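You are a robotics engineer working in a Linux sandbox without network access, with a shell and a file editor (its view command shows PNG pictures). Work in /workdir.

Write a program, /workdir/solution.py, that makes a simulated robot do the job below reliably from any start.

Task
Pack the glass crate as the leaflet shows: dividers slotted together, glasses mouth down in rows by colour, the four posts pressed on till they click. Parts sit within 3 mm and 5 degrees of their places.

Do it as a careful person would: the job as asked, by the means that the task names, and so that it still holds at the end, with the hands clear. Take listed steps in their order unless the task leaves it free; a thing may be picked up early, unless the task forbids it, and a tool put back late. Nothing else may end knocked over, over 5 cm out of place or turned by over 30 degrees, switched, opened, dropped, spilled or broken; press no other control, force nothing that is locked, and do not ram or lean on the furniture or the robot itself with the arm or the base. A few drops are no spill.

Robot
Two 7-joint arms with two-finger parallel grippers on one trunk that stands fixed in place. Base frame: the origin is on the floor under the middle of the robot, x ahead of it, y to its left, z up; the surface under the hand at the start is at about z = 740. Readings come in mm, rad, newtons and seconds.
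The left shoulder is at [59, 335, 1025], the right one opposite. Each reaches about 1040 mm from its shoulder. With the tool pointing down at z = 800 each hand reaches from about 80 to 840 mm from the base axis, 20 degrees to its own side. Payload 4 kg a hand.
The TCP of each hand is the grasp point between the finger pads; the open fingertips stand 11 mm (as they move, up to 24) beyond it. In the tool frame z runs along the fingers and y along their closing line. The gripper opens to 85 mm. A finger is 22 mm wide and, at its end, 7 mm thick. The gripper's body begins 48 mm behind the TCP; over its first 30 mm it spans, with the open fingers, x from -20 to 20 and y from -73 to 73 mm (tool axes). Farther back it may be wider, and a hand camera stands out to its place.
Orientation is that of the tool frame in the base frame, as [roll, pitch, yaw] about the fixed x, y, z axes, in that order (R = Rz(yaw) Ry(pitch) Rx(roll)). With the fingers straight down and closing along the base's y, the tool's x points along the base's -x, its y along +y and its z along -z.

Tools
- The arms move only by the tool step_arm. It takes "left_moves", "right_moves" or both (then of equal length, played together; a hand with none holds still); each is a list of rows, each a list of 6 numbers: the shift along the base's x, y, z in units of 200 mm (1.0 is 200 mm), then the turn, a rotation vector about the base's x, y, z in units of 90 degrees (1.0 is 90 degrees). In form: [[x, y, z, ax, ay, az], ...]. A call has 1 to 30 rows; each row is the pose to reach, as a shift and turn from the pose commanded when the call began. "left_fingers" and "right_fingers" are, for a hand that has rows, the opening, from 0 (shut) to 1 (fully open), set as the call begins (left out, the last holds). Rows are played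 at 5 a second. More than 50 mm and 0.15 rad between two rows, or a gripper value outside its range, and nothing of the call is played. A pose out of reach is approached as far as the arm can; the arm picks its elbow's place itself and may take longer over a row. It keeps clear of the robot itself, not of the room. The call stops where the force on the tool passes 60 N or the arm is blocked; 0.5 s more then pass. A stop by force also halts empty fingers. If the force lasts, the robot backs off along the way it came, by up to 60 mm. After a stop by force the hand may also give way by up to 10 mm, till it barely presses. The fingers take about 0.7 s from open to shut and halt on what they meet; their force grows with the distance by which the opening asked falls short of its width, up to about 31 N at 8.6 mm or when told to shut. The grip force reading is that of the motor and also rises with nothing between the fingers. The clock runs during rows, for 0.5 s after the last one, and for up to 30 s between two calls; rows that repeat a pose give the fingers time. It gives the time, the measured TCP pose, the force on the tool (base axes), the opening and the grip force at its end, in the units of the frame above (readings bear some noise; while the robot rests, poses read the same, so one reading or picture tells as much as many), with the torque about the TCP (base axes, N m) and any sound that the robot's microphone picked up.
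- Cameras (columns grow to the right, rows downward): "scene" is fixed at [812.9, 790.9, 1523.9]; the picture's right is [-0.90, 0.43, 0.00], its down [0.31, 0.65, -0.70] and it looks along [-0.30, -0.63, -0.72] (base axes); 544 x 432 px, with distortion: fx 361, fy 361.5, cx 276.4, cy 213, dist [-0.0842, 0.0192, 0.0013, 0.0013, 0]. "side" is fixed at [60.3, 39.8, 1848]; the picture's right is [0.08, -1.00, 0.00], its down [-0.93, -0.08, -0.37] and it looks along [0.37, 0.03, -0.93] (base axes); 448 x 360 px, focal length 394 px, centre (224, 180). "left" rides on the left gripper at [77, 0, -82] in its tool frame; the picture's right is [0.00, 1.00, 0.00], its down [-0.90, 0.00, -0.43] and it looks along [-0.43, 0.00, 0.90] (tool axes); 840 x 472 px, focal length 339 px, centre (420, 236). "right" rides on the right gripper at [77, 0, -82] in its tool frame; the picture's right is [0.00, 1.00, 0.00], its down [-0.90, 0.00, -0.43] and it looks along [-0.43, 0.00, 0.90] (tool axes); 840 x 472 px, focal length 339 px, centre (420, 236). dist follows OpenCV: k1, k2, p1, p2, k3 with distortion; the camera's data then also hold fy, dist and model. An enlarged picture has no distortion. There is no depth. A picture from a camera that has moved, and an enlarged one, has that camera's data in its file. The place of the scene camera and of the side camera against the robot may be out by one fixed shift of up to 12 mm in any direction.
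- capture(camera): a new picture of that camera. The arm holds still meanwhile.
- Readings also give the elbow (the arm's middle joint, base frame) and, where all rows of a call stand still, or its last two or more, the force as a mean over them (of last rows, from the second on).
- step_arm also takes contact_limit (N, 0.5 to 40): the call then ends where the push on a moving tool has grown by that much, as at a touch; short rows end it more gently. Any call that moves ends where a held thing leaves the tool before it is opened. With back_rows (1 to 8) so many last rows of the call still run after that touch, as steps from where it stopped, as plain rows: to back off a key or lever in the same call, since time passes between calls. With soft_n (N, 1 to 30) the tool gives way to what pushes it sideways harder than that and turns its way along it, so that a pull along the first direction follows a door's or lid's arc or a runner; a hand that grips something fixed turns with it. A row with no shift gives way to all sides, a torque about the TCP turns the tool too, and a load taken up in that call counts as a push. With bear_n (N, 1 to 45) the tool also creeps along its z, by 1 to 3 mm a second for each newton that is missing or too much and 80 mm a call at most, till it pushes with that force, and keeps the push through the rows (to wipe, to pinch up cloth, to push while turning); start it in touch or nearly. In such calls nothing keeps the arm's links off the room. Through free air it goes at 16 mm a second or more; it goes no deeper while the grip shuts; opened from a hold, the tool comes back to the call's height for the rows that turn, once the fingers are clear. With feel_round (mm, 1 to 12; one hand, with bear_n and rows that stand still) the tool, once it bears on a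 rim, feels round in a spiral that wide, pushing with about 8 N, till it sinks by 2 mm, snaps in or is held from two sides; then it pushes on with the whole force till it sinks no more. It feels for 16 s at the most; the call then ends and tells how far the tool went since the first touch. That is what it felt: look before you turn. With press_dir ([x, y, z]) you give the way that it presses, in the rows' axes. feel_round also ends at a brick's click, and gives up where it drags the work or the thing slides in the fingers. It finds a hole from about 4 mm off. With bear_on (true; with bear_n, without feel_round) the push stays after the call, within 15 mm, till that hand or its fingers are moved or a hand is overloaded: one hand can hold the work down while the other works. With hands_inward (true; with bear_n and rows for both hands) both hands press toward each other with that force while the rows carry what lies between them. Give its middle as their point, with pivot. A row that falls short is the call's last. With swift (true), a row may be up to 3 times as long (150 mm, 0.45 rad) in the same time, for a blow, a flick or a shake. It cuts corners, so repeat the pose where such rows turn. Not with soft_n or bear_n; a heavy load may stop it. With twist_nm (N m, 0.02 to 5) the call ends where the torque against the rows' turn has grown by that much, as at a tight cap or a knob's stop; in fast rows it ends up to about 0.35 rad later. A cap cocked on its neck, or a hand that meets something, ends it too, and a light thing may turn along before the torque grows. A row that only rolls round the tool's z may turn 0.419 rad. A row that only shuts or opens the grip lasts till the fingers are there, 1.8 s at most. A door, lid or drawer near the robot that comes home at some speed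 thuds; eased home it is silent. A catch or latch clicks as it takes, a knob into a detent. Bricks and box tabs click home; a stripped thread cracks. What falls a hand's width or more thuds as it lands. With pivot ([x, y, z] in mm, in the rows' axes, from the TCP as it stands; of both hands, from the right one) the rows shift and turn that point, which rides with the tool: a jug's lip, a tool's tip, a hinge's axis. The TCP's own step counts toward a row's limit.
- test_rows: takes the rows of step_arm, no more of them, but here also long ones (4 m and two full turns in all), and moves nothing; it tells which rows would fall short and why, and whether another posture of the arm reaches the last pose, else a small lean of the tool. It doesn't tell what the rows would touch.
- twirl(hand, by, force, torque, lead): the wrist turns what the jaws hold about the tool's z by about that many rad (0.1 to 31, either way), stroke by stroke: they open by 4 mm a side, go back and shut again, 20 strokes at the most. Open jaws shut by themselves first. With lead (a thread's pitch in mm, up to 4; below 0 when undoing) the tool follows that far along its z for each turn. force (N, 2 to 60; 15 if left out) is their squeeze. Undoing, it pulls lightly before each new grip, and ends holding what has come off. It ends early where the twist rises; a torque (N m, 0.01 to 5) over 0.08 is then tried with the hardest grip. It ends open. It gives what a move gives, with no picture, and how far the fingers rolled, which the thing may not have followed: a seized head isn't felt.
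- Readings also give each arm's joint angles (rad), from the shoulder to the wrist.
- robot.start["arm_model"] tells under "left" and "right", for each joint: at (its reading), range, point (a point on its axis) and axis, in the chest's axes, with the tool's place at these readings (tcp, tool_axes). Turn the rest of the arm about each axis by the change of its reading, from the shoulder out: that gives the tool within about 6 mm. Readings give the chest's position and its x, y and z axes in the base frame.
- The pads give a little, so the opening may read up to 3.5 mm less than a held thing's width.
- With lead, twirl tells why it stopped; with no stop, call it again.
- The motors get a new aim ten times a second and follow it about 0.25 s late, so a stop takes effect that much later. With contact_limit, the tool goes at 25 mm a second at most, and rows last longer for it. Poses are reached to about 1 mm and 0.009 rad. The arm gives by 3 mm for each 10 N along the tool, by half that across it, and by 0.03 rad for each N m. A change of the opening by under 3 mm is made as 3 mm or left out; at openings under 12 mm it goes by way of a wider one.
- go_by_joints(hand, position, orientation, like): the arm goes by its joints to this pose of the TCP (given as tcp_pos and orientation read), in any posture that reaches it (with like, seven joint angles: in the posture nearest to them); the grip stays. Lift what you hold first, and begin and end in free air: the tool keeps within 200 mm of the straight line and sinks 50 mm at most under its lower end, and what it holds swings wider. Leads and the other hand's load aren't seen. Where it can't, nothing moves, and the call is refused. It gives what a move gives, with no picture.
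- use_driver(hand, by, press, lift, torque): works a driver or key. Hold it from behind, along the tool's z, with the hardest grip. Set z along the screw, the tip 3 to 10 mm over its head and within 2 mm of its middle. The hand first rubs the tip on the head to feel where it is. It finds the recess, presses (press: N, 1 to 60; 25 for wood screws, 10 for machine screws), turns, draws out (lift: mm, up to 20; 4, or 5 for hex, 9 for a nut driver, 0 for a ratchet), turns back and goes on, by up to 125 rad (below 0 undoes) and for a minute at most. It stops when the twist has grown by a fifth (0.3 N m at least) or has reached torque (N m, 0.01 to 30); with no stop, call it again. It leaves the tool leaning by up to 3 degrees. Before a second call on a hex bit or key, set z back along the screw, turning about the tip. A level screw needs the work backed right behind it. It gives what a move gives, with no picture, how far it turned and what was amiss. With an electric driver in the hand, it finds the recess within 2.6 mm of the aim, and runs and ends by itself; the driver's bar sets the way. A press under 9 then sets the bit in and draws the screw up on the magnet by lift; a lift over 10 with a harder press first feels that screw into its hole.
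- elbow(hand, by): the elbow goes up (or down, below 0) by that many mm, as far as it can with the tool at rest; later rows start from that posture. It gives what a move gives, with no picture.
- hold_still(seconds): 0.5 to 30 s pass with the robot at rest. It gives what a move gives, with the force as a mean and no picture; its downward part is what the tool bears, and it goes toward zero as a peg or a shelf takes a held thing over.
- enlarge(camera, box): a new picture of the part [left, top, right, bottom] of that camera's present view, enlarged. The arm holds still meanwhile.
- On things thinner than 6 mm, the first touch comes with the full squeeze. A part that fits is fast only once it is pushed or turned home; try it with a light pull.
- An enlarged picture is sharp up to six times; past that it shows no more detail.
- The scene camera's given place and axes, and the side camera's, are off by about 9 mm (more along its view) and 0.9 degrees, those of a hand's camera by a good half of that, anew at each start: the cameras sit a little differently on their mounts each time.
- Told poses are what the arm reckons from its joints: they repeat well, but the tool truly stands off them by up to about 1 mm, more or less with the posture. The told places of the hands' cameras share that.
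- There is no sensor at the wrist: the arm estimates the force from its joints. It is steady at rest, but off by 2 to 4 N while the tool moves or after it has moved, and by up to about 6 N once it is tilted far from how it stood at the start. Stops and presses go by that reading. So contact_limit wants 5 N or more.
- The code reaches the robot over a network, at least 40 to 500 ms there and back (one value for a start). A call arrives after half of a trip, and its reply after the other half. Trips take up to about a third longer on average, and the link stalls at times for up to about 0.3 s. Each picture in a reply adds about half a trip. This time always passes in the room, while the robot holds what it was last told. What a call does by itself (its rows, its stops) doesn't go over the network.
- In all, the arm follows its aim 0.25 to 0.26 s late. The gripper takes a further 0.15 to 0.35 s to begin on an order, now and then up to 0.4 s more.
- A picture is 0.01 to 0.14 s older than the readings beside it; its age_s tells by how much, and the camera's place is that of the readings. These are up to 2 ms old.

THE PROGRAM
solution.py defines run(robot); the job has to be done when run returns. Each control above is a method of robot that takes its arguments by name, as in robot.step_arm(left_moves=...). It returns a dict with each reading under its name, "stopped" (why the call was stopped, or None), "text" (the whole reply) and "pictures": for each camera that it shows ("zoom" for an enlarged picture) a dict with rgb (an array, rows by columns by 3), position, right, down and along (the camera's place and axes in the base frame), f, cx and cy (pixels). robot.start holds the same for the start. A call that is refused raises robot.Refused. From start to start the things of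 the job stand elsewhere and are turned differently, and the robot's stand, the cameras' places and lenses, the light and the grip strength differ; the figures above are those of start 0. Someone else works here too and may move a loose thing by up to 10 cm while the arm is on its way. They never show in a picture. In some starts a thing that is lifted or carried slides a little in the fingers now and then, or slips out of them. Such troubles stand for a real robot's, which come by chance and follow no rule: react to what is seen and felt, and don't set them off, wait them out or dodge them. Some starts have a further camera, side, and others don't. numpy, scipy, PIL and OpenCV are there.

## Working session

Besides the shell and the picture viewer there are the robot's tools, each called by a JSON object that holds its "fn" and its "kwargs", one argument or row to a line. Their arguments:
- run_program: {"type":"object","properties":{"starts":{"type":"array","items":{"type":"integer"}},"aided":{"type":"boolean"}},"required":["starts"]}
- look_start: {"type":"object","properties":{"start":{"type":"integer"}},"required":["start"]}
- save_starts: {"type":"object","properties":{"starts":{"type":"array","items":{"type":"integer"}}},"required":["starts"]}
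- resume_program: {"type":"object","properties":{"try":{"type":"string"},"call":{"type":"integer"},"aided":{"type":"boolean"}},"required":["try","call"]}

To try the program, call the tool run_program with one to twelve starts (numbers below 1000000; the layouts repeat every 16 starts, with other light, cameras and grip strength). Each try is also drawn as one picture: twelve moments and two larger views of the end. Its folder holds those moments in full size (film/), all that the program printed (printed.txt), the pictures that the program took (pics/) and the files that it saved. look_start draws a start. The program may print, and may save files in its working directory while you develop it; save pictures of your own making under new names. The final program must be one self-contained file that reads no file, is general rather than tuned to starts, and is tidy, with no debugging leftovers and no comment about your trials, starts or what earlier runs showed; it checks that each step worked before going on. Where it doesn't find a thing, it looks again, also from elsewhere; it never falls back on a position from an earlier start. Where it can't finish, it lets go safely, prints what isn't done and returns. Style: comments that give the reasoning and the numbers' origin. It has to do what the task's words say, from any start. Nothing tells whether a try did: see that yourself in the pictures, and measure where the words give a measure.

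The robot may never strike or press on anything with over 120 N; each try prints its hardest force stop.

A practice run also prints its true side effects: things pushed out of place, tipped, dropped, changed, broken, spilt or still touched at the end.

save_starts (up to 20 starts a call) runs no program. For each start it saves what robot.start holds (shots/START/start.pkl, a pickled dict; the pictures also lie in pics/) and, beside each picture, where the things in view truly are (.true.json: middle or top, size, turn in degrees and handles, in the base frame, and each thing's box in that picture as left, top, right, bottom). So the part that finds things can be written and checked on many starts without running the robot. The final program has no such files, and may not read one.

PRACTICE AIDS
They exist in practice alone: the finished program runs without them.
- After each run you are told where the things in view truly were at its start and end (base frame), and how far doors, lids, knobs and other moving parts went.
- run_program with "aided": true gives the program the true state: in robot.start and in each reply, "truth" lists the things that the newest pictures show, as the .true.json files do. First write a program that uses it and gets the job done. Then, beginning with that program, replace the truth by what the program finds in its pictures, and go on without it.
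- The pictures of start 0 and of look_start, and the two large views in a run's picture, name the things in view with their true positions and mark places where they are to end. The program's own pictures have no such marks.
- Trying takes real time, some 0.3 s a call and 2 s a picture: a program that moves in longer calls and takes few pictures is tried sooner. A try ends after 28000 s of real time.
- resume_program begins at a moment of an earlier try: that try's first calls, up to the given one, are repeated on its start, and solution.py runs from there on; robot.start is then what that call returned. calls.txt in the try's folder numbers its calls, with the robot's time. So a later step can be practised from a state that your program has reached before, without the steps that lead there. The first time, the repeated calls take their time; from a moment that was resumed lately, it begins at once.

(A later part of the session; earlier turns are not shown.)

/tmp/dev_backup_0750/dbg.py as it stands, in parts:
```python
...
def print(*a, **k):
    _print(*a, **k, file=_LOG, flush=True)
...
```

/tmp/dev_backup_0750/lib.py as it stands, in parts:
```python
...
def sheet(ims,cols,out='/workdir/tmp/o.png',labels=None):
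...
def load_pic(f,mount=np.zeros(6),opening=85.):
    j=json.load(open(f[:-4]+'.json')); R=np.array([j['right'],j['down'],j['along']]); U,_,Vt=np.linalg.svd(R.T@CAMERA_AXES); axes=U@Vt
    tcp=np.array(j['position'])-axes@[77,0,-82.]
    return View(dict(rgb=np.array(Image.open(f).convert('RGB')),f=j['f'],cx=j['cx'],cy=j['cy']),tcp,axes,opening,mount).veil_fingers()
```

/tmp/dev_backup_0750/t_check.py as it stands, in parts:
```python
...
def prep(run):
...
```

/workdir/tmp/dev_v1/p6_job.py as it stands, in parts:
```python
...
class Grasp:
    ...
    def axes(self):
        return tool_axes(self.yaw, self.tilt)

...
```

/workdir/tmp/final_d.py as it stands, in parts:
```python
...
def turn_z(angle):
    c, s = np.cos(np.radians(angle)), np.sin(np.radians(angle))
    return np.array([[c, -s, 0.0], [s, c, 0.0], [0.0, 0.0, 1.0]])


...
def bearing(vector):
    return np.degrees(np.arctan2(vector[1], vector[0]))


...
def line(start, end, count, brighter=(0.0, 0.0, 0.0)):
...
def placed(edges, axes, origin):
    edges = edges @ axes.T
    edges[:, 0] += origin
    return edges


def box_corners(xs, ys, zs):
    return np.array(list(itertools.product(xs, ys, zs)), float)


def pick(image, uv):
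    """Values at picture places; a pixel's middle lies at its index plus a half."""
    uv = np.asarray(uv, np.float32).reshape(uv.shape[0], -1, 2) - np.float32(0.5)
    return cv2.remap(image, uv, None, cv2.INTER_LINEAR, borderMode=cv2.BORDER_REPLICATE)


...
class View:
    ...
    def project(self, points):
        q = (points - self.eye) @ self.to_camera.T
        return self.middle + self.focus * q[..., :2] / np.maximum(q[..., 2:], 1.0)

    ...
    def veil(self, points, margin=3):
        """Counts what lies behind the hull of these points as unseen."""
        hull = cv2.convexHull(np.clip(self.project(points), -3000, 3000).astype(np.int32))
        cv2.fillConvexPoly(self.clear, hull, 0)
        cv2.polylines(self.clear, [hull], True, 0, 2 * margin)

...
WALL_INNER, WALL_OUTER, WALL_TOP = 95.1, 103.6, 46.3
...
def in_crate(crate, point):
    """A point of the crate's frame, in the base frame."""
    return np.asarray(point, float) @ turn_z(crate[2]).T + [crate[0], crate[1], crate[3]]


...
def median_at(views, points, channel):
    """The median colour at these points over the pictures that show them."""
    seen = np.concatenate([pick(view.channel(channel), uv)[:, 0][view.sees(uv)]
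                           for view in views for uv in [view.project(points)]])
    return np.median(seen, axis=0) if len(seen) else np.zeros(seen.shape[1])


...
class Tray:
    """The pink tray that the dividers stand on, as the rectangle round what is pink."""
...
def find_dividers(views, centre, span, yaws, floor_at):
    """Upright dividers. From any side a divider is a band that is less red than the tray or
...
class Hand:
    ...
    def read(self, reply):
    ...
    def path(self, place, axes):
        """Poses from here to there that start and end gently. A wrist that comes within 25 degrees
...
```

View /workdir/tmp/o.png

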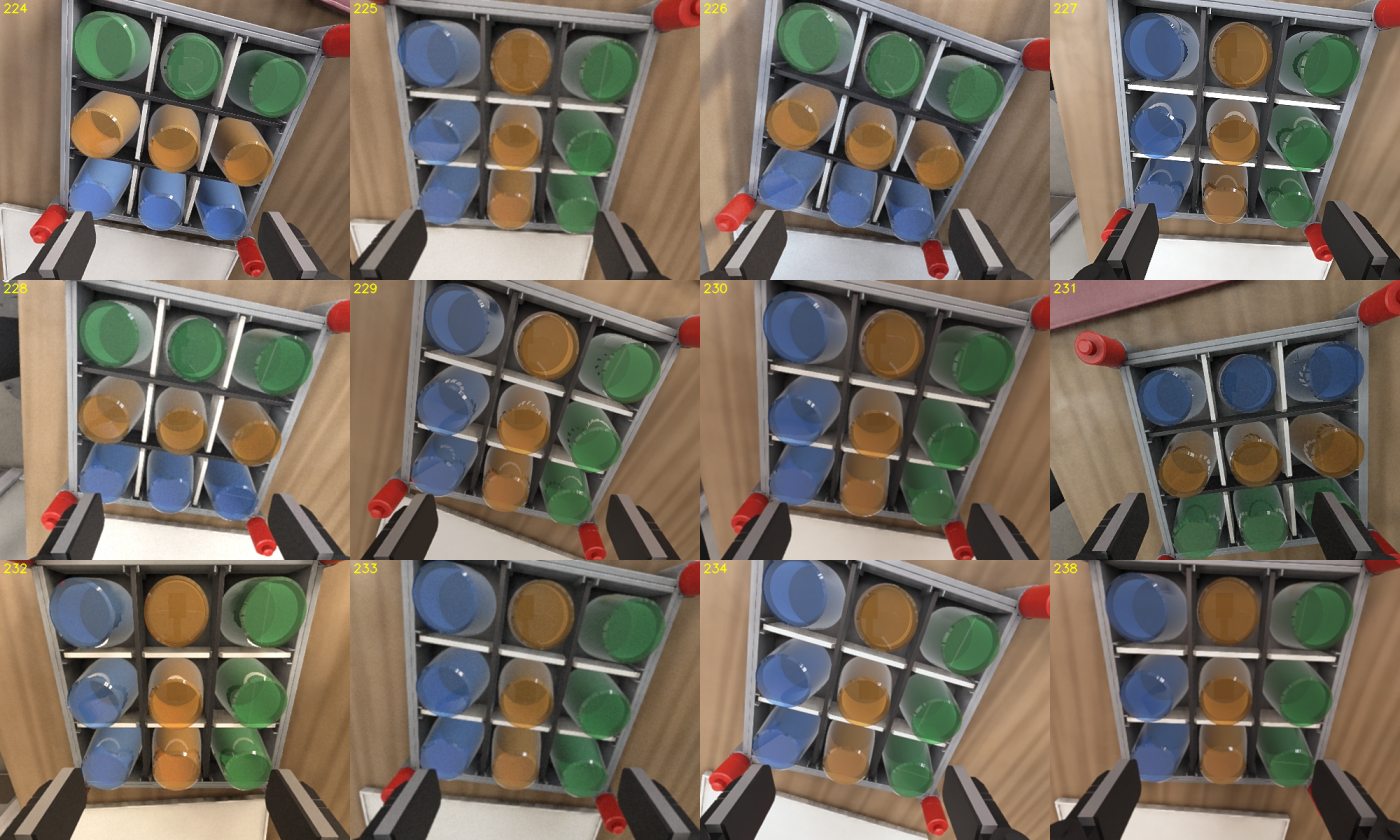

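```bash
cd /workdir && ls runs/028_start224/film; python3 -c "
from PIL import Image; import glob
for f in sorted(glob.glob('runs/028_start224/film/*'))[-3:]: print(f, Image.open(f).size if f.endswith('png') else '')
print(Image.open('runs/028_start224/film.png').size)"; cat runs/028_start224/pics/000_scene.json
```

```text
00_0s.png
01_47s.png
02_70s.png
03_117s.png
04_164s.png
05_229s.png
06_285s.png
07_393s.png
08_543s.png
09_709s.png
10_788s.png
11_900s.png
runs/028_start224/film/09_709s.png (640, 400)
runs/028_start224/film/10_788s.png (640, 400)
runs/028_start224/film/11_900s.png (640, 400)
(1280, 1000)
{"position": [780.8, -462.9, 1634.8], "right": [0.7348, 0.6782, 0.0], "down": [0.5686, -0.6161, -0.545], "along": [-0.3697, 0.4005, -0.8384], "f": 352.0, "cx": 276.4, "cy": 213.0, "fy": 352.4, "dist": [-0.0842, 0.0192, 0.0013, 0.0013, 0], "model": "radial", "age_s": 0.085}
```

```bash
cd /workdir && cat > tmp/ends.py <<'E'
exec(open('/workdir/dev/lib.py').read())
ims=[];L=[]
for r in sorted(glob.glob('/workdir/runs/%s_start*'%sys.argv[1])):
    im=np.array(Image.open(sorted(glob.glob(r+'/film/*.png'))[-1]).convert('RGB')); a=im.astype(float)
    g=(a[...,2]>a[...,0]+35)&(a[...,2]>a[...,1]+15); gr=(a[...,1]>a[...,0]+25)&(a[...,1]>a[...,2]+20)
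    s=cv2.blur(g.astype(np.float32),(61,61))*cv2.blur(gr.astype(np.float32),(61,61)); s=cv2.GaussianBlur(s,(0,0),8)
    y,x=np.unravel_index(s.argmax(),s.shape)
    ims.append(cv2.resize(cv2.getRectSubPix(im,(130,104),(float(x),float(y))),None,fx=2.5,fy=2.5,interpolation=cv2.INTER_CUBIC)); L.append(r[-3:])
sheet(ims,4,labels=L)
E
python3 tmp/ends.py 028
```

```text
(no output)
```

View /workdir/tmp/o.png

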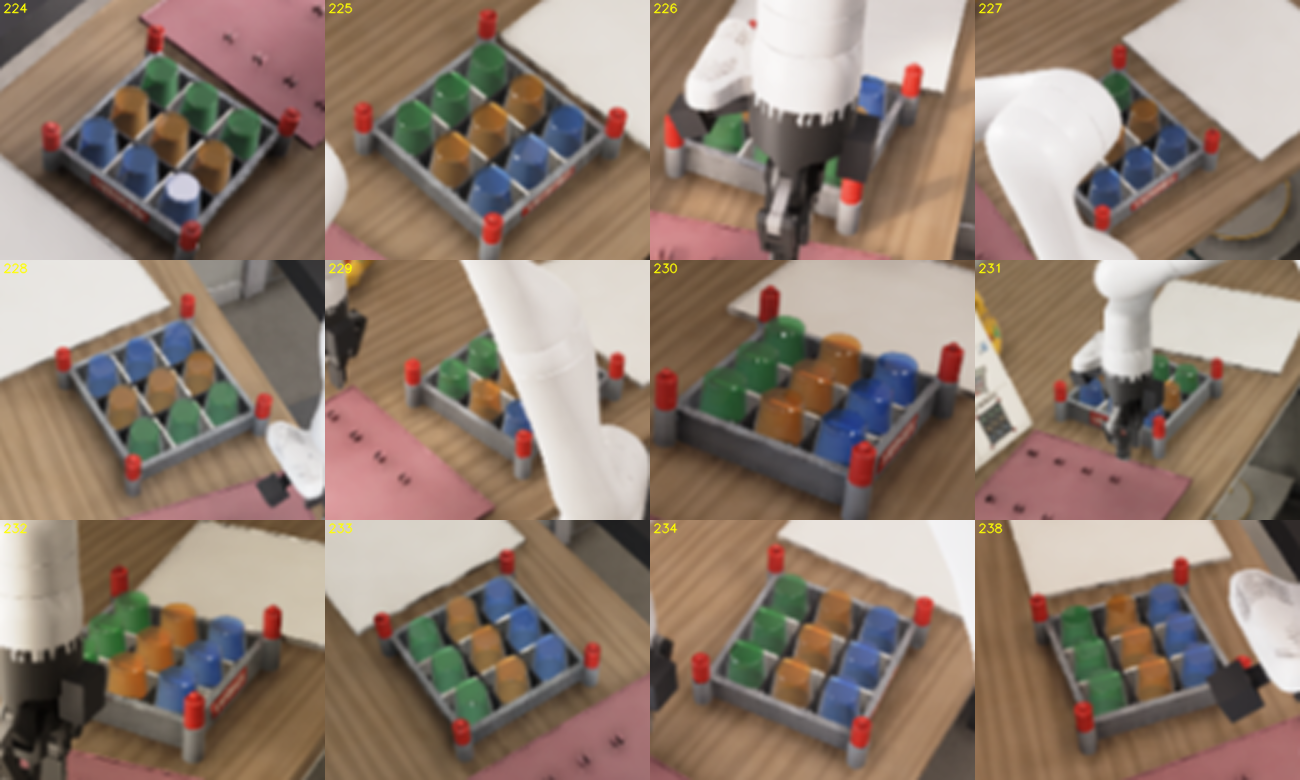

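{"fn": "run_program", "kwargs": {
  "starts": [235,236,237,239,1001,2002,3003,4004,5005,6006,7007,8008]
}}

```text
start 235: the program ran to its end; ended at 973 s after 494 calls; force stops 0; side effects: none; picture: runs/029_start235/film.png
truly, at the start (base frame, mm): glass crate middle [495.0, 114.0, 768.0], turned -94.0 degrees; white divider middle [506.0, 422.0, 766.0], turned -91.0 degrees; black divider middle [616.0, 420.0, 766.0], turned -91.0 degrees; white divider middle [451.0, 424.0, 766.0], turned -91.0 degrees; black divider middle [561.0, 421.0, 766.0], turned -91.0 degrees; green glass middle [381.0, -116.0, 781.0], turned -95.0 degrees; green glass middle [475.0, -312.0, 781.0], turned 170.0 degrees; green glass middle [580.0, -160.0, 781.0], turned -4.0 degrees; orange glass middle [348.0, -272.0, 781.0], turned -13.0 degrees; orange glass middle [470.0, -115.0, 781.0], turned 133.0 degrees; orange glass middle [712.0, -115.0, 773.0], turned 122.0 degrees; blue glass middle [373.0, -204.0, 781.0], turned -95.0 degrees; blue glass middle [483.0, -205.0, 781.0], turned -62.0 degrees; blue glass middle [587.0, -272.0, 781.0], turned 52.0 degrees; stacking post middle [349.0, 535.0, 759.0], turned -101.0 degrees; stacking post middle [388.0, 432.0, 759.0], turned -69.0 degrees
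truly, at the end (base frame, mm): glass crate middle [495.0, 113.0, 768.0], turned -94.0 degrees; white divider middle [492.0, 81.0, 765.0], turned 176.0 degrees; black divider middle [526.0, 111.0, 765.0], turned 86.0 degrees; white divider middle [497.0, 146.0, 765.0], turned 176.0 degrees; black divider middle [462.0, 115.0, 765.0], turned 86.0 degrees; green glass middle [553.0, 44.0, 780.0], turned -84.0 degrees; green glass middle [559.0, 108.0, 780.0], turned 151.0 degrees; green glass middle [563.0, 173.0, 780.0], turned -24.0 degrees; orange glass middle [490.0, 49.0, 780.0], turned 131.0 degrees; orange glass middle [494.0, 113.0, 780.0], turned 144.0 degrees; orange glass middle [499.0, 176.0, 780.0], turned 148.0 degrees; blue glass middle [427.0, 55.0, 780.0], turned -7.0 degrees; blue glass middle [434.0, 182.0, 780.0], turned -34.0 degrees; blue glass middle [431.0, 118.0, 780.0], turned 78.0 degrees; stacking post middle [593.0, 0.0, 808.0], turned -150.0 degrees; stacking post middle [381.0, 15.0, 808.0], turned -120.0 degrees
Setback: the blue glass slipped out of the fingers.
The crate is packed.

start 236: the program ran to its end; ended at 1072 s after 524 calls; force stops 0; side effects: none; picture: runs/029_start236/film.png
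truly, at the start (base frame, mm): glass crate middle [388.0, -5.0, 768.0], turned -87.0 degrees; white divider middle [414.0, 293.0, 766.0], turned -93.0 degrees; black divider middle [524.0, 287.0, 766.0], turned -93.0 degrees; white divider middle [359.0, 297.0, 766.0], turned -93.0 degrees; black divider middle [469.0, 290.0, 766.0], turned -93.0 degrees; green glass middle [264.0, -233.0, 781.0], turned -86.0 degrees; green glass middle [377.0, -401.0, 781.0], turned -86.0 degrees; green glass middle [455.0, -279.0, 781.0], turned 152.0 degrees; orange glass middle [258.0, -407.0, 781.0], turned 15.0 degrees; orange glass middle [364.0, -226.0, 781.0], turned -86.0 degrees; orange glass middle [643.0, -220.0, 773.0], turned 69.0 degrees; blue glass middle [271.0, -321.0, 781.0], turned -86.0 degrees; blue glass middle [371.0, -313.0, 781.0], turned -86.0 degrees; blue glass middle [459.0, -401.0, 781.0], turned 39.0 degrees; stacking post middle [223.0, 368.0, 751.0], turned 165.0 degrees; stacking post middle [291.0, 331.0, 768.0], turned -93.0 degrees
truly, at the end (base frame, mm): glass crate middle [388.0, -5.0, 768.0], turned -87.0 degrees; white divider middle [387.0, 27.0, 765.0], turned 3.0 degrees; black divider middle [420.0, -4.0, 765.0], turned -87.0 degrees; white divider middle [390.0, -38.0, 765.0], turned 3.0 degrees; black divider middle [357.0, -7.0, 765.0], turned -87.0 degrees; green glass middle [456.0, -65.0, 780.0], turned 97.0 degrees; green glass middle [452.0, -1.0, 780.0], turned 67.0 degrees; green glass middle [449.0, 62.0, 780.0], turned -175.0 degrees; orange glass middle [392.0, -70.0, 780.0], turned 92.0 degrees; orange glass middle [388.0, -5.0, 780.0], turned 53.0 degrees; orange glass middle [385.0, 58.0, 780.0], turned 111.0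 degrees; blue glass middle [328.0, -73.0, 780.0], turned -67.0 degrees; blue glass middle [324.0, -9.0, 780.0], turned 81.0 degrees; blue glass middle [320.0, 55.0, 780.0], turned 101.0 degrees; stacking post middle [500.0, -105.0, 808.0], turned 152.0 degrees; stacking post middle [488.0, 107.0, 808.0], turned 74.0 degrees
Setback: the red post isn't where it was.
The crate is packed.

start 237: the program ran to its end; ended at 1000 s after 544 calls; force stops 0; side effects: none; picture: runs/029_start237/film.png
truly, at the start (base frame, mm): glass crate middle [534.0, 73.0, 768.0], turned -15.0 degrees; white divider middle [552.0, 413.0, 766.0], turned -96.0 degrees; black divider middle [661.0, 401.0, 766.0], turned -96.0 degrees; white divider middle [497.0, 419.0, 766.0], turned -96.0 degrees; black divider middle [606.0, 407.0, 766.0], turned -96.0 degrees; green glass middle [432.0, -157.0, 781.0], turned -94.0 degrees; green glass middle [521.0, -339.0, 781.0], turned -94.0 degrees; green glass middle [613.0, -246.0, 781.0], turned 172.0 degrees; orange glass middle [450.0, -334.0, 781.0], turned 89.0 degrees; orange glass middle [532.0, -164.0, 781.0], turned -94.0 degrees; orange glass middle [632.0, -170.0, 781.0], turned -94.0 degrees; blue glass middle [427.0, -245.0, 781.0], turned -94.0 degrees; blue glass middle [526.0, -251.0, 781.0], turned -94.0 degrees; blue glass middle [790.0, -193.0, 773.0], turned 48.0 degrees; stacking post middle [370.0, 524.0, 751.0], turned 168.0 degrees; stacking post middle [458.0, 456.0, 759.0], turned 12.0 degrees
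truly, at the end (base frame, mm): glass crate middle [535.0, 73.0, 768.0], turned -15.0 degrees; white divider middle [566.0, 65.0, 765.0], turned 75.0 degrees; black divider middle [544.0, 105.0, 765.0], turned 165.0 degrees; white divider middle [504.0, 82.0, 765.0], turned 75.0 degrees; black divider middle [526.0, 41.0, 765.0], turned 165.0 degrees; green glass middle [614.0, 118.0, 780.0], turned -33.0 degrees; green glass middle [551.0, 135.0, 780.0], turned -16.0 degrees; green glass middle [490.0, 152.0, 780.0], turned -77.0 degrees; orange glass middle [534.0, 73.0, 780.0], turned 119.0 degrees; orange glass middle [596.0, 56.0, 780.0], turned -105.0 degrees; orange glass middle [473.0, 90.0, 780.0], turned -93.0 degrees; blue glass middle [518.0, 12.0, 780.0], turned -49.0 degrees; blue glass middle [456.0, 28.0, 780.0], turned -77.0 degrees; blue glass middle [580.0, -5.0, 780.0], turned -27.0 degrees; stacking post middle [665.0, 148.0, 808.0], turned -162.0 degrees; stacking post middle [460.0, 203.0, 808.0], turned 47.0 degrees
Setback: the orange glass slipped out of the fingers.
The crate is packed.

start 239: the program ran to its end; ended at 1002 s after 528 calls; force stops 0; side effects: none; picture: runs/029_start239/film.png
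truly, at the start (base frame, mm): glass crate middle [468.0, 22.0, 768.0], turned -88.0 degrees; white divider middle [472.0, 327.0, 766.0], turned -89.0 degrees; black divider middle [582.0, 329.0, 766.0], turned -89.0 degrees; white divider middle [417.0, 327.0, 766.0], turned -89.0 degrees; black divider middle [527.0, 328.0, 766.0], turned -89.0 degrees; green glass middle [322.0, -189.0, 781.0], turned -93.0 degrees; green glass middle [411.0, -371.0, 781.0], turned -93.0 degrees; green glass middle [512.0, -307.0, 781.0], turned -178.0 degrees; orange glass middle [311.0, -365.0, 781.0], turned -93.0 degrees; orange glass middle [422.0, -196.0, 781.0], turned -93.0 degrees; orange glass middle [669.0, -215.0, 773.0], turned 135.0 degrees; blue glass middle [363.0, -266.0, 781.0], turned 159.0 degrees; blue glass middle [438.0, -270.0, 781.0], turned -178.0 degrees; blue glass middle [525.0, -385.0, 781.0], turned -92.0 degrees; stacking post middle [290.0, 472.0, 751.0], turned -164.0 degrees; stacking post middle [335.0, 334.0, 759.0], turned 112.0 degrees
truly, at the end (base frame, mm): glass crate middle [468.0, 22.0, 768.0], turned -88.0 degrees; white divider middle [467.0, 54.0, 765.0], turned 2.0 degrees; black divider middle [500.0, 23.0, 765.0], turned -88.0 degrees; white divider middle [469.0, -10.0, 765.0], turned -178.0 degrees; black divider middle [435.0, 21.0, 765.0], turned -88.0 degrees; green glass middle [534.0, -39.0, 780.0], turned -61.0 degrees; green glass middle [532.0, 25.0, 780.0], turned -16.0 degrees; green glass middle [529.0, 89.0, 780.0], turned -175.0 degrees; orange glass middle [470.0, -42.0, 780.0], turned 106.0 degrees; orange glass middle [467.0, 22.0, 780.0], turned -62.0 degrees; orange glass middle [465.0, 87.0, 780.0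], turned -177.0 degrees; blue glass middle [406.0, -43.0, 780.0], turned -34.0 degrees; blue glass middle [404.0, 19.0, 780.0], turned -162.0 degrees; blue glass middle [401.0, 84.0, 780.0], turned -46.0 degrees; stacking post middle [366.0, -87.0, 808.0], turned 58.0 degrees; stacking post middle [570.0, 132.0, 808.0], turned 80.0 degrees
The crate is packed.

start 1001: the program ran to its end; ended at 953 s after 514 calls; force stops 0; side effects: none; picture: runs/029_start1001/film.png
truly, at the start (base frame, mm): glass crate middle [522.0, 25.0, 768.0], turned -92.0 degrees; white divider middle [516.0, 305.0, 766.0], turned -93.0 degrees; black divider middle [626.0, 299.0, 766.0], turned -93.0 degrees; white divider middle [461.0, 308.0, 766.0], turned -93.0 degrees; black divider middle [571.0, 302.0, 766.0], turned -93.0 degrees; green glass middle [403.0, -173.0, 781.0], turned -34.0 degrees; green glass middle [490.0, -363.0, 781.0], turned -90.0 degrees; green glass middle [569.0, -268.0, 781.0], turned 89.0 degrees; orange glass middle [365.0, -360.0, 781.0], turned 92.0 degrees; orange glass middle [490.0, -187.0, 781.0], turned -90.0 degrees; orange glass middle [721.0, -176.0, 773.0], turned -70.0 degrees; blue glass middle [390.0, -275.0, 781.0], turned -90.0 degrees; blue glass middle [490.0, -275.0, 781.0], turned -90.0 degrees; blue glass middle [718.0, -268.0, 773.0], turned 111.0 degrees; stacking post middle [398.0, 533.0, 751.0], turned 114.0 degrees; stacking post middle [396.0, 322.0, 759.0], turned -14.0 degrees
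truly, at the end (base frame, mm): glass crate middle [522.0, 25.0, 768.0], turned -92.0 degrees; white divider middle [522.0, -8.0, 765.0], turned -2.0 degrees; black divider middle [555.0, 24.0, 765.0], turned -92.0 degrees; white divider middle [523.0, 57.0, 765.0], turned -2.0 degrees; black divider middle [490.0, 25.0, 765.0], turned -92.0 degrees; green glass middle [584.0, -41.0, 780.0], turned -20.0 degrees; green glass middle [586.0, 23.0, 780.0], turned -63.0 degrees; green glass middle [589.0, 86.0, 780.0], turned 101.0 degrees; orange glass middle [519.0, -39.0, 780.0], turned -75.0 degrees; orange glass middle [525.0, 89.0, 780.0], turned -47.0 degrees; orange glass middle [522.0, 25.0, 780.0], turned -42.0 degrees; blue glass middle [458.0, 26.0, 780.0], turned -2.0 degrees; blue glass middle [459.0, 91.0, 780.0], turned -62.0 degrees; blue glass middle [456.0, -37.0, 780.0], turned -131.0 degrees; stacking post middle [413.0, -78.0, 808.0], turned 120.0 degrees; stacking post middle [632.0, 127.0, 808.0], turned 93.0 degrees
Setback: the red post slipped out of the fingers.
The crate is packed.

start 2002: the program ran to its end; ended at 1096 s after 515 calls; force stops 0; side effects: none; picture: runs/029_start2002/film.png
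truly, at the start (base frame, mm): glass crate middle [538.0, 66.0, 768.0], turned -8.0 degrees; white divider middle [560.0, 364.0, 766.0], turned -87.0 degrees; black divider middle [669.0, 370.0, 766.0], turned -87.0 degrees; white divider middle [505.0, 361.0, 766.0], turned -87.0 degrees; black divider middle [614.0, 367.0, 766.0], turned -87.0 degrees; green glass middle [411.0, -143.0, 781.0], turned -179.0 degrees; green glass middle [610.0, -389.0, 773.0], turned 170.0 degrees; green glass middle [640.0, -225.0, 781.0], turned -90.0 degrees; orange glass middle [439.0, -387.0, 773.0], turned 131.0 degrees; orange glass middle [540.0, -137.0, 781.0], turned -90.0 degrees; orange glass middle [640.0, -137.0, 781.0], turned -90.0 degrees; blue glass middle [452.0, -251.0, 781.0], turned -91.0 degrees; blue glass middle [565.0, -228.0, 781.0], turned 23.0 degrees; blue glass middle [863.0, -226.0, 773.0], turned -130.0 degrees; stacking post middle [347.0, 515.0, 751.0], turned 134.0 degrees; stacking post middle [409.0, 348.0, 759.0], turned 110.0 degrees
truly, at the end (base frame, mm): glass crate middle [538.0, 65.0, 768.0], turned -8.0 degrees; white divider middle [506.0, 70.0, 765.0], turned 82.0 degrees; black divider middle [542.0, 97.0, 765.0], turned 172.0 degrees; white divider middle [570.0, 61.0, 765.0], turned 82.0 degrees; black divider middle [533.0, 33.0, 765.0], turned 172.0 degrees; green glass middle [483.0, 138.0, 780.0], turned -157.0 degrees; green glass middle [610.0, 120.0, 780.0], turned -108.0 degrees; green glass middle [546.0, 128.0, 780.0], turned -69.0 degrees; orange glass middle [600.0, 57.0, 780.0], turned -117.0 degrees; orange glass middle [538.0, 65.0, 780.0], turned -68.0 degrees; orange glass middle [474.0, 75.0, 780.0],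 turned -83.0 degrees; blue glass middle [465.0, 10.0, 780.0], turned -69.0 degrees; blue glass middle [529.0, 2.0, 780.0], turned 60.0 degrees; blue glass middle [593.0, -7.0, 780.0], turned -4.0 degrees; stacking post middle [447.0, 185.0, 808.0], turned -80.0 degrees; stacking post middle [628.0, -54.0, 808.0], turned -132.0 degrees
The crate is packed.

start 3003: the program ran to its end; ended at 951 s after 513 calls; force stops 0; side effects: none; picture: runs/029_start3003/film.png
truly, at the start (base frame, mm): glass crate middle [495.0, 113.0, 768.0], turned -94.0 degrees; white divider middle [506.0, 422.0, 766.0], turned -91.0 degrees; black divider middle [616.0, 420.0, 766.0], turned -91.0 degrees; white divider middle [451.0, 423.0, 766.0], turned -91.0 degrees; black divider middle [561.0, 421.0, 766.0], turned -91.0 degrees; green glass middle [381.0, -116.0, 781.0], turned -95.0 degrees; green glass middle [475.0, -312.0, 781.0], turned 170.0 degrees; green glass middle [580.0, -160.0, 781.0], turned -4.0 degrees; orange glass middle [348.0, -272.0, 781.0], turned -13.0 degrees; orange glass middle [470.0, -115.0, 781.0], turned 133.0 degrees; orange glass middle [712.0, -115.0, 773.0], turned 122.0 degrees; blue glass middle [373.0, -204.0, 781.0], turned -95.0 degrees; blue glass middle [483.0, -205.0, 781.0], turned -62.0 degrees; blue glass middle [587.0, -272.0, 781.0], turned 52.0 degrees; stacking post middle [349.0, 535.0, 759.0], turned -101.0 degrees; stacking post middle [389.0, 431.0, 759.0], turned -69.0 degrees
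truly, at the end (base frame, mm): glass crate middle [495.0, 113.0, 768.0], turned -94.0 degrees; white divider middle [493.0, 81.0, 765.0], turned 176.0 degrees; black divider middle [526.0, 111.0, 765.0], turned 86.0 degrees; white divider middle [497.0, 145.0, 765.0], turned 176.0 degrees; black divider middle [463.0, 115.0, 765.0], turned 86.0 degrees; green glass middle [555.0, 45.0, 780.0], turned -85.0 degrees; green glass middle [559.0, 108.0, 780.0], turned 150.0 degrees; green glass middle [563.0, 173.0, 780.0], turned -25.0 degrees; orange glass middle [490.0, 50.0, 780.0], turned 133.0 degrees; orange glass middle [494.0, 113.0, 780.0], turned 144.0 degrees; orange glass middle [500.0, 178.0, 780.0], turned 162.0 degrees; blue glass middle [426.0, 54.0, 780.0], turned -9.0 degrees; blue glass middle [431.0, 118.0, 780.0], turned -52.0 degrees; blue glass middle [436.0, 182.0, 780.0], turned 168.0 degrees; stacking post middle [593.0, 0.0, 808.0], turned -150.0 degrees; stacking post middle [381.0, 16.0, 808.0], turned -118.0 degrees
Setback: the green glass isn't where it was.
The crate is packed.

start 4004: the program ran to its end; ended at 1034 s after 548 calls; force stops 0; side effects: none; picture: runs/029_start4004/film.png
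truly, at the start (base frame, mm): glass crate middle [501.0, 82.0, 768.0], turned 4.0 degrees; white divider middle [572.0, 375.0, 766.0], turned -97.0 degrees; black divider middle [681.0, 363.0, 766.0], turned -97.0 degrees; white divider middle [517.0, 382.0, 766.0], turned -97.0 degrees; black divider middle [626.0, 369.0, 766.0], turned -97.0 degrees; green glass middle [465.0, -128.0, 781.0], turned -86.0 degrees; green glass middle [611.0, -389.0, 773.0], turned 5.0 degrees; green glass middle [762.0, -250.0, 773.0], turned 152.0 degrees; orange glass middle [478.0, -304.0, 781.0], turned -86.0 degrees; orange glass middle [565.0, -121.0, 781.0], turned -86.0 degrees; orange glass middle [754.0, -147.0, 773.0], turned -161.0 degrees; blue glass middle [471.0, -216.0, 781.0], turned -86.0 degrees; blue glass middle [571.0, -209.0, 781.0], turned -86.0 degrees; blue glass middle [677.0, -289.0, 781.0], turned -86.0 degrees; stacking post middle [438.0, 497.0, 759.0], turned -176.0 degrees; stacking post middle [451.0, 419.0, 768.0], turned -97.0 degrees
truly, at the end (base frame, mm): glass crate middle [501.0, 81.0, 768.0], turned 4.0 degrees; white divider middle [533.0, 83.0, 765.0], turned 94.0 degrees; black divider middle [499.0, 113.0, 765.0], turned -176.0 degrees; white divider middle [468.0, 79.0, 765.0], turned 94.0 degrees; black divider middle [503.0, 49.0, 765.0], turned -176.0 degrees; green glass middle [432.0, 141.0, 780.0], turned -68.0 degrees; green glass middle [497.0, 145.0, 780.0], turned 58.0 degrees; green glass middle [561.0, 149.0, 780.0], turned -160.0 degrees; orange glass middle [437.0, 78.0, 780.0], turned -52.0 degrees; orange glass middle [501.0, 81.0, 780.0], turned -67.0 degrees; orange glass middle [564.0, 85.0, 780.0], turned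 -124.0 degrees; blue glass middle [440.0, 12.0, 780.0], turned -53.0 degrees; blue glass middle [505.0, 17.0, 780.0], turned -37.0 degrees; blue glass middle [570.0, 22.0, 780.0], turned -123.0 degrees; stacking post middle [613.0, -18.0, 808.0], turned -120.0 degrees; stacking post middle [402.0, -31.0, 808.0], turned 177.0 degrees
Setback: the red post slipped out of the fingers.
Setback: the red post slipped out of the fingers.
The crate is packed.

start 5005: the program ran to its end; ended at 963 s after 517 calls; force stops 0; side effects: none; picture: runs/029_start5005/film.png
truly, at the start (base frame, mm): glass crate middle [534.0, 73.0, 768.0], turned -15.0 degrees; white divider middle [552.0, 413.0, 766.0], turned -96.0 degrees; black divider middle [661.0, 401.0, 766.0], turned -96.0 degrees; white divider middle [497.0, 419.0, 766.0], turned -96.0 degrees; black divider middle [606.0, 407.0, 766.0], turned -96.0 degrees; green glass middle [432.0, -157.0, 781.0], turned -94.0 degrees; green glass middle [521.0, -339.0, 781.0], turned -94.0 degrees; green glass middle [613.0, -246.0, 781.0], turned 172.0 degrees; orange glass middle [450.0, -334.0, 781.0], turned 89.0 degrees; orange glass middle [532.0, -164.0, 781.0], turned -94.0 degrees; orange glass middle [632.0, -170.0, 781.0], turned -94.0 degrees; blue glass middle [427.0, -245.0, 781.0], turned -94.0 degrees; blue glass middle [526.0, -251.0, 781.0], turned -94.0 degrees; blue glass middle [790.0, -193.0, 773.0], turned 48.0 degrees; stacking post middle [370.0, 524.0, 751.0], turned 168.0 degrees; stacking post middle [458.0, 456.0, 759.0], turned 12.0 degrees
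truly, at the end (base frame, mm): glass crate middle [534.0, 73.0, 768.0], turned -15.0 degrees; white divider middle [566.0, 65.0, 765.0], turned 75.0 degrees; black divider middle [543.0, 105.0, 765.0], turned 165.0 degrees; white divider middle [503.0, 82.0, 765.0], turned 75.0 degrees; black divider middle [526.0, 42.0, 765.0], turned 165.0 degrees; green glass middle [613.0, 120.0, 780.0], turned -34.0 degrees; green glass middle [550.0, 137.0, 780.0], turned -16.0 degrees; green glass middle [489.0, 153.0, 780.0], turned -83.0 degrees; orange glass middle [596.0, 57.0, 780.0], turned 171.0 degrees; orange glass middle [534.0, 75.0, 780.0], turned -78.0 degrees; orange glass middle [472.0, 90.0, 780.0], turned -93.0 degrees; blue glass middle [517.0, 11.0, 780.0], turned -53.0 degrees; blue glass middle [455.0, 28.0, 780.0], turned -79.0 degrees; blue glass middle [579.0, -5.0, 780.0], turned -27.0 degrees; stacking post middle [664.0, 148.0, 808.0], turned -161.0 degrees; stacking post middle [459.0, 203.0, 808.0], turned 49.0 degrees
The crate is packed.

start 6006: the program ran to its end; ended at 1224 s after 616 calls; force stops 0; side effects: none; picture: runs/029_start6006/film.png
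truly, at the start (base frame, mm): glass crate middle [435.0, -60.0, 768.0], turned -93.0 degrees; white divider middle [451.0, 294.0, 766.0], turned -90.0 degrees; black divider middle [561.0, 294.0, 766.0], turned -90.0 degrees; white divider middle [396.0, 295.0, 766.0], turned -90.0 degrees; black divider middle [506.0, 294.0, 766.0], turned -90.0 degrees; green glass middle [323.0, -246.0, 781.0], turned 69.0 degrees; green glass middle [435.0, -438.0, 781.0], turned -96.0 degrees; green glass middle [567.0, -355.0, 781.0], turned -167.0 degrees; orange glass middle [357.0, -432.0, 781.0], turned 160.0 degrees; orange glass middle [455.0, -277.0, 781.0], turned 179.0 degrees; orange glass middle [552.0, -273.0, 781.0], turned -96.0 degrees; blue glass middle [344.0, -341.0, 781.0], turned -96.0 degrees; blue glass middle [467.0, -360.0, 781.0], turned -97.0 degrees; blue glass middle [549.0, -438.0, 781.0], turned -86.0 degrees; stacking post middle [347.0, 410.0, 759.0], turned -99.0 degrees; stacking post middle [327.0, 325.0, 768.0], turned -90.0 degrees
truly, at the end (base frame, mm): glass crate middle [436.0, -60.0, 768.0], turned -93.0 degrees; white divider middle [437.0, -28.0, 765.0], turned -3.0 degrees; black divider middle [467.0, -62.0, 765.0], turned -93.0 degrees; white divider middle [434.0, -93.0, 765.0], turned -3.0 degrees; black divider middle [404.0, -59.0, 765.0], turned -93.0 degrees; green glass middle [496.0, -128.0, 780.0], turned -117.0 degrees; green glass middle [499.0, -64.0, 780.0], turned -53.0 degrees; green glass middle [502.0, 0.0, 780.0], turned -94.0 degrees; orange glass middle [432.0, -125.0, 780.0], turned 7.0 degrees; orange glass middle [439.0, 4.0, 780.0], turned -140.0 degrees; orange glass middle [435.0, -61.0, 780.0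], turned -54.0 degrees; blue glass middle [368.0, -121.0, 780.0], turned 141.0 degrees; blue glass middle [371.0, -57.0, 780.0], turned -71.0 degrees; blue glass middle [375.0, 7.0, 780.0], turned -33.0 degrees; stacking post middle [324.0, -160.0, 808.0], turned 80.0 degrees; stacking post middle [335.0, 51.0, 808.0], turned 177.0 degrees
Setback: the white divider slipped out of the fingers.
Setback: the black divider slipped out of the fingers.
Setback: the blue glass slipped out of the fingers.
Setback: the red post slipped out of the fingers.
Setback: the red post slipped out of the fingers.
The crate is packed.

start 7007: the program ran to its end; ended at 1410 s after 627 calls; force stops 0; side effects: none; picture: runs/029_start7007/film.png
truly, at the start (base frame, mm): glass crate middle [468.0, 22.0, 768.0], turned -88.0 degrees; white divider middle [472.0, 327.0, 766.0], turned -89.0 degrees; black divider middle [582.0, 329.0, 766.0], turned -89.0 degrees; white divider middle [417.0, 327.0, 766.0], turned -89.0 degrees; black divider middle [527.0, 328.0, 766.0], turned -89.0 degrees; green glass middle [322.0, -189.0, 781.0], turned -93.0 degrees; green glass middle [411.0, -371.0, 781.0], turned -93.0 degrees; green glass middle [512.0, -307.0, 781.0], turned -178.0 degrees; orange glass middle [311.0, -365.0, 781.0], turned -93.0 degrees; orange glass middle [422.0, -196.0, 781.0], turned -93.0 degrees; orange glass middle [669.0, -215.0, 773.0], turned 135.0 degrees; blue glass middle [363.0, -266.0, 781.0], turned 159.0 degrees; blue glass middle [438.0, -270.0, 781.0], turned -178.0 degrees; blue glass middle [525.0, -385.0, 781.0], turned -92.0 degrees; stacking post middle [290.0, 472.0, 751.0], turned -164.0 degrees; stacking post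 middle [335.0, 334.0, 759.0], turned 112.0 degrees
truly, at the end (base frame, mm): glass crate middle [468.0, 22.0, 768.0], turned -88.0 degrees; white divider middle [467.0, 54.0, 765.0], turned 2.0 degrees; black divider middle [500.0, 23.0, 765.0], turned -88.0 degrees; white divider middle [469.0, -10.0, 765.0], turned -178.0 degrees; black divider middle [436.0, 21.0, 765.0], turned -88.0 degrees; green glass middle [535.0, -39.0, 780.0], turned -61.0 degrees; green glass middle [532.0, 24.0, 780.0], turned -16.0 degrees; green glass middle [530.0, 89.0, 780.0], turned -175.0 degrees; orange glass middle [471.0, -42.0, 780.0], turned 104.0 degrees; orange glass middle [469.0, 22.0, 780.0], turned -76.0 degrees; orange glass middle [465.0, 86.0, 780.0], turned -161.0 degrees; blue glass middle [407.0, -44.0, 780.0], turned -33.0 degrees; blue glass middle [404.0, 20.0, 780.0], turned -161.0 degrees; blue glass middle [402.0, 83.0, 780.0], turned -45.0 degrees; stacking post middle [366.0, -88.0, 808.0], turned 88.0 degrees; stacking post middle [570.0, 132.0, 808.0], turned 81.0 degrees
Setback: the red post isn't where it was.
The crate is packed.

start 8008: the program ran to its end; ended at 621 s after 208 calls; force stops 0; side effects: none; picture: runs/029_start8008/film.png
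truly, at the start (base frame, mm): glass crate middle [596.0, -23.0, 768.0], turned -89.0 degrees; white divider middle [605.0, 281.0, 766.0], turned -81.0 degrees; black divider middle [714.0, 299.0, 766.0], turned -81.0 degrees; white divider middle [551.0, 272.0, 766.0], turned -81.0 degrees; black divider middle [660.0, 290.0, 766.0], turned -81.0 degrees; green glass middle [464.0, -242.0, 781.0], turned -85.0 degrees; green glass middle [552.0, -426.0, 781.0], turned -87.0 degrees; green glass middle [843.0, -374.0, 773.0], turned 155.0 degrees; orange glass middle [479.0, -418.0, 781.0], turned -85.0 degrees; orange glass middle [574.0, -225.0, 781.0], turned -31.0 degrees; orange glass middle [678.0, -256.0, 781.0], turned -136.0 degrees; blue glass middle [500.0, -329.0, 781.0], turned 13.0 degrees; blue glass middle [571.0, -321.0, 781.0], turned -85.0 degrees; blue glass middle [679.0, -400.0, 781.0], turned -85.0 degrees; stacking post middle [484.0, 361.0, 759.0], turned -110.0 degrees; stacking post middle [493.0, 320.0, 759.0], turned 158.0 degrees
truly, at the end (base frame, mm): glass crate middle [596.0, -23.0, 768.0], turned -89.0 degrees; white divider middle [605.0, 281.0, 766.0], turned -81.0 degrees; black divider middle [714.0, 299.0, 766.0], turned -81.0 degrees; white divider middle [551.0, 272.0, 766.0], turned -81.0 degrees; black divider middle [660.0, 290.0, 766.0], turned -81.0 degrees; green glass middle [464.0, -242.0, 781.0], turned -85.0 degrees; green glass middle [552.0, -426.0, 781.0], turned -87.0 degrees; green glass middle [843.0, -374.0, 773.0], turned 155.0 degrees; orange glass middle [479.0, -418.0, 781.0], turned -85.0 degrees; orange glass middle [574.0, -225.0, 781.0], turned -31.0 degrees; orange glass middle [678.0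, -256.0, 781.0], turned -136.0 degrees; blue glass middle [500.0, -329.0, 781.0], turned 13.0 degrees; blue glass middle [571.0, -321.0, 781.0], turned -85.0 degrees; blue glass middle [679.0, -400.0, 781.0], turned -85.0 degrees; stacking post middle [484.0, 361.0, 759.0], turned -110.0 degrees; stacking post middle [493.0, 320.0, 759.0], turned 158.0 degrees
Setback: no white divider was found that can be taken.
Setback: no white divider was found that can be taken.
Setback: no white divider was found that can be taken.
Setback: no white divider was found that can be taken.
Setback: no white divider was found that can be taken.
Setback: no white divider was found that can be taken.
Giving up: a step failed 6 times over.
Not done: white divider not packed, white divider not packed, black divider not packed, black divider not packed, green glass not packed, green glass not packed, green glass not packed, orange glass not packed, orange glass not packed, orange glass not packed, blue glass not packed, blue glass not packed, blue glass not packed, red post not packed, red post not packed, red post not packed, red post not packed.
```

```bash
cd /workdir && cat > tmp/a.py <<'E'
__name__='x'
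exec(open('/workdir/dev/t_check.py').read())
run='/workdir/runs/029_start8008'
M,crate,sh=prep(run); print(M,crate,sh)
L=sorted(glob.glob(run+'/pics/*_left.png'))[6:10]
vs=[load_pic(f,M['left']) for f in L]
for v in vs: v.veil(in_crate(crate, box_corners((-116, 116), (-116, 116), (0, 50))))
sheet([cv2.resize(v.rgb,None,fx=.75,fy=.75,interpolation=cv2.INTER_AREA) for v in vs],2,labels=[f[-12:] for f in L])
tray=Tray(vs,(450.,350.),330.); print(tray.origin,bearing(tray.axes[:,0]),tray.half)
for d in find_dividers(vs,tray.origin,190,bearing(tray.axes[:,1])+np.arange(-4.,4.1),tray.floor_at): print(d.name,d.middle,round(d.share,2),round(d.score,2),np.array(d.light))
E
python3 tmp/a.py
```

```text
{'left': array([-4.63,  0.46,  1.66, -0.5 , -0.1 ,  0.21]), 'right': array([  5.49,  -2.27, -11.36,   0.23,  -0.37,   0.02])} [595.02 -22.94 270.69 737.95] 0.8907657657657657
[251. 239. 748.] 0.0 [131. 219.]
```

View /workdir/tmp/o.png

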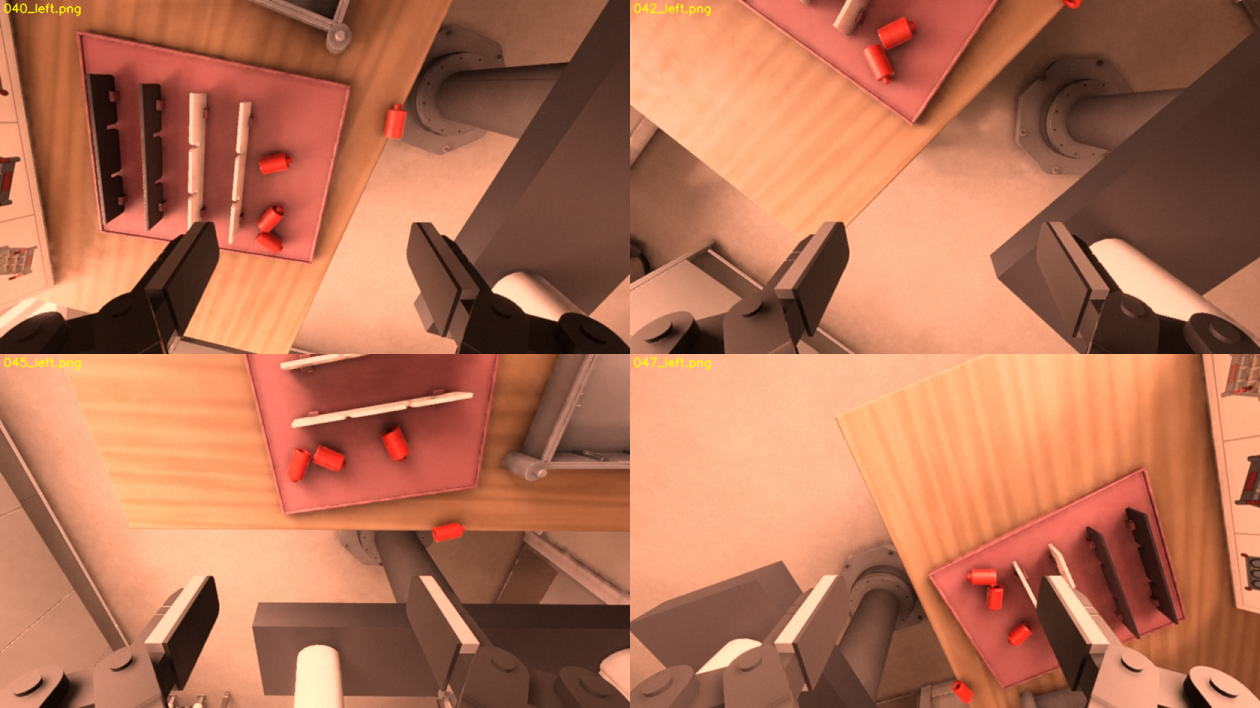

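```bash
cd /workdir && grep -n '"hue"\|HUE\|RED\b\|\.rgb\|\[\.\.\., 1\]' dev/p[1-9]_*.py | cut -c1-190; ls runs | sed 's/_start.*//' | sort | uniq -c | tail -14 | tr '\n' ' '; for r in 020 021 022 023; do d=$(ls -d runs/${r}_* | head -1); echo $d $(ls $d/pics | wc -l); done; ls shots | tr '\n' ' '
```

```text
dev/p2_edges.py:50:        self.rgb = np.ascontiguousarray(picture["rgb"])
dev/p2_edges.py:72:        self.clear = np.zeros(self.rgb.shape[:2], np.uint8)
dev/p2_edges.py:104:        v = np.clip(uv[..., 1], 0, rows - 1).astype(int)
dev/p2_edges.py:109:        over blue ("hue"), which shade doesn't change; 50 of those make a factor of e."""
dev/p2_edges.py:111:            rgb = cv2.GaussianBlur(self.rgb.astype(np.float32), (0, 0), 0.7)
dev/p3_crate.py:108:        redness.append(pick(view.channel("hue"), uv)[view.sees(uv), 0, 0])
dev/p4_parts.py:8:RED = 33.0                  # hue: posts measure 45 and more, the pink tray and orange glasses up to 27
dev/p4_parts.py:9:TABLE_HUE = np.array([13.0, 16.0])          # grey is near (0, 0)
dev/p4_parts.py:10:HUES = {"green": (-22.0, 24.0), "orange": (20.0, 31.0), "blue": (-12.0, -17.0)}
dev/p4_parts.py:65:        inside = (np.hypot(ray[..., 0], ray[..., 1]) < radius) & (ray[..., 2] > low) & (ray[..., 2] < high)
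dev/p4_parts.py:198:    hue = max((median_at([view], points, "hue") for view in views), key=np.linalg.norm)
dev/p4_parts.py:199:    name = min(HUES, key=lambda n: np.linalg.norm(hue - HUES[n]))
dev/p4_parts.py:200:    return name if np.linalg.norm(hue - HUES[name]) < 0.7 * np.linalg.norm(HUES[name]) else None
dev/p4_parts.py:256:        pink = share_of_views(views, points, lambda hue: (hue[..., 0] > hue[..., 1] + 7) & (hue[..., 0] < RED))
dev/p4_parts.py:291:        passed, count = passed + view.sees(uv) * test(pick(view.channel("hue"), uv)), count + view.sees(uv)
dev/p4_parts.py:317:            low, high, beyond, before = (pick(view.channel("lab"), uv)[..., 1] for uv in uvs)
dev/p4_parts.py:347:              for outline in [post.edges(view)] for edges, channel in ((outline, "hue"), (unsigned(outline), "lab"))]
dev/p4_parts.py:354:    hues = [pick(view.channel("hue"), uv)[view.sees(uv), 0, 0] for view in views for uv in [view.project(points)]]
dev/p4_parts.py:355:    return np.mean(np.concatenate(hues + [[0]]) > RED)
dev/p4_parts.py:365:            red = view.rgb[..., 0] + np.float32(1)
dev/p4_parts.py:385:    red = cv2.blur(share_of_views(views, points, lambda hue: hue[..., 0] > RED), (7, 7)) > 0.28
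dev/p5_strays.py:37:        return hue[..., 0] > RED
dev/p5_strays.py:38:    plain = np.clip(hue @ TABLE_HUE / (TABLE_HUE @ TABLE_HUE), 0, 1)[..., None] * TABLE_HUE
dev/p5_strays.py:39:    return ((np.linalg.norm(hue - HUES[colour], axis=-1) < 0.78 * np.linalg.norm(HUES[colour]))
dev/p5_strays.py:84:    plain = np.uint8(np.clip(2.5 * lab[..., 0], 0, 255)), np.uint8(np.clip(60 + 3 * lab[..., 1], 0, 255))
dev/p5_strays.py:90:    grey = (np.linalg.norm(pick(view.channel("hue"), beside), axis=-1) < 13) & view.sees(beside)
dev/p5_strays.py:148:            grey = np.linalg.norm(pick(view.channel("hue"), uv)[:, 0], axis=1) < 9
dev/p7_grasps.py:127:        part = part.sought(view, grid((7, 1.0), (7, 1.0), (0, 1)), turns, channel="hue")
      8 016      10 017       1 018       1 019       1 020      10 021      10 022      12 023      12 024      12 025      12 026       3 027      12 028      12 029 runs/020_start45 0
runs/021_start54 180
runs/022_start64 182
runs/023_start110 198
0 1 10 11 12 13 14 15 2 3 4 5 6 7 8 9 ls: cannot access 'runs/020_start45/pics': No such file or directory
```

```bash
cd /workdir && cat > dev/t_cast.py <<'E'
__name__='x'
exec(open('/workdir/dev/t_check.py').read())
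rim=np.concatenate([placed(line((-80,y,WALL_TOP),(80,y,WALL_TOP),20),turn_z(a),0.)[:,0] for a in(0,90,180,270) for y in(97.,101.5)])
out={}
for run in sorted(glob.glob('/workdir/runs/02[4-9]_start*')):
    if '027' in run: continue
    try: M,crate,sh=prep(run)
    except Exception as e: print(run,e); continue
    row=[]
    for s in('left','right'):
        vs=[load_pic(f,M[s]) for f in sorted(glob.glob(run+f'/pics/*_{s}.png'))[3:6]]
        h=median_at(vs,in_crate(crate,rim),'hue'); per=np.array([median_at([v],in_crate(crate,rim),'hue') for v in vs])
        rgb=np.median(np.concatenate([pick(v.rgb,v.project(in_crate(crate,rim)))[:,0] for v in vs]),axis=0)
        row.append(np.r_[h,np.ptp(per,axis=0).max(),rgb])
    out[os.path.basename(run)]=np.array(row),sh
pickle.dump(out,open('/workdir/tmp/cast.pkl','wb'))
A=np.array([r for r,sh in out.values() if sh>.6]).reshape(-1,6); print(len(A)); print(np.percentile(A,[0,2,10,50,90,98,100],axis=0))
for k,(r,sh) in out.items():
    if sh<.6 or np.abs(r[:,:2]-np.median(A[:,:2],axis=0)).max()>6: print(k,round(sh,2),r[0],r[1])
E
timeout 575 python3 dev/t_cast.py
```

```text
112
[[ -3.63  -3.01   0.04 111.5   96.    79.  ]
 [ -2.43  -2.6    0.07 114.66 112.05 108.33]
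 [ -1.38  -1.9    0.1  124.55 121.   121.1 ]
 [  0.57   0.17   0.22 146.   143.25 142.  ]
 [  2.78   2.23   0.4  164.   162.85 165.9 ]
 [  4.66   3.34   0.55 186.12 178.34 178.45]
 [ 18.08   9.01   0.8  194.   187.   179.  ]]
025_start209 0.27 [  1.53   1.73   0.28 116.   109.    95.  ] [  1.4    1.68   0.61 153.   141.5  137.  ]
026_start213 0.43 [  0.92   0.86  11.91 119.   119.5  116.5 ] [  0.12   0.72   1.05 126.   120.    88.5 ]
028_start238 0.36 [  2.42   1.17   0.81 114.   103.    97.5 ] [  2.91   1.24   1.03 126.   111.   106.  ]
029_start237 0.42 [  0.55  -1.64   0.34 131.   114.    97.  ] [  2.56  -1.05   1.67 124.   113.    99.  ]
029_start8008 0.89 [ 18.08   9.01   0.36 143.    96.    79.  ] [  0.44  -0.2    0.08 133.   132.   132.  ]
```

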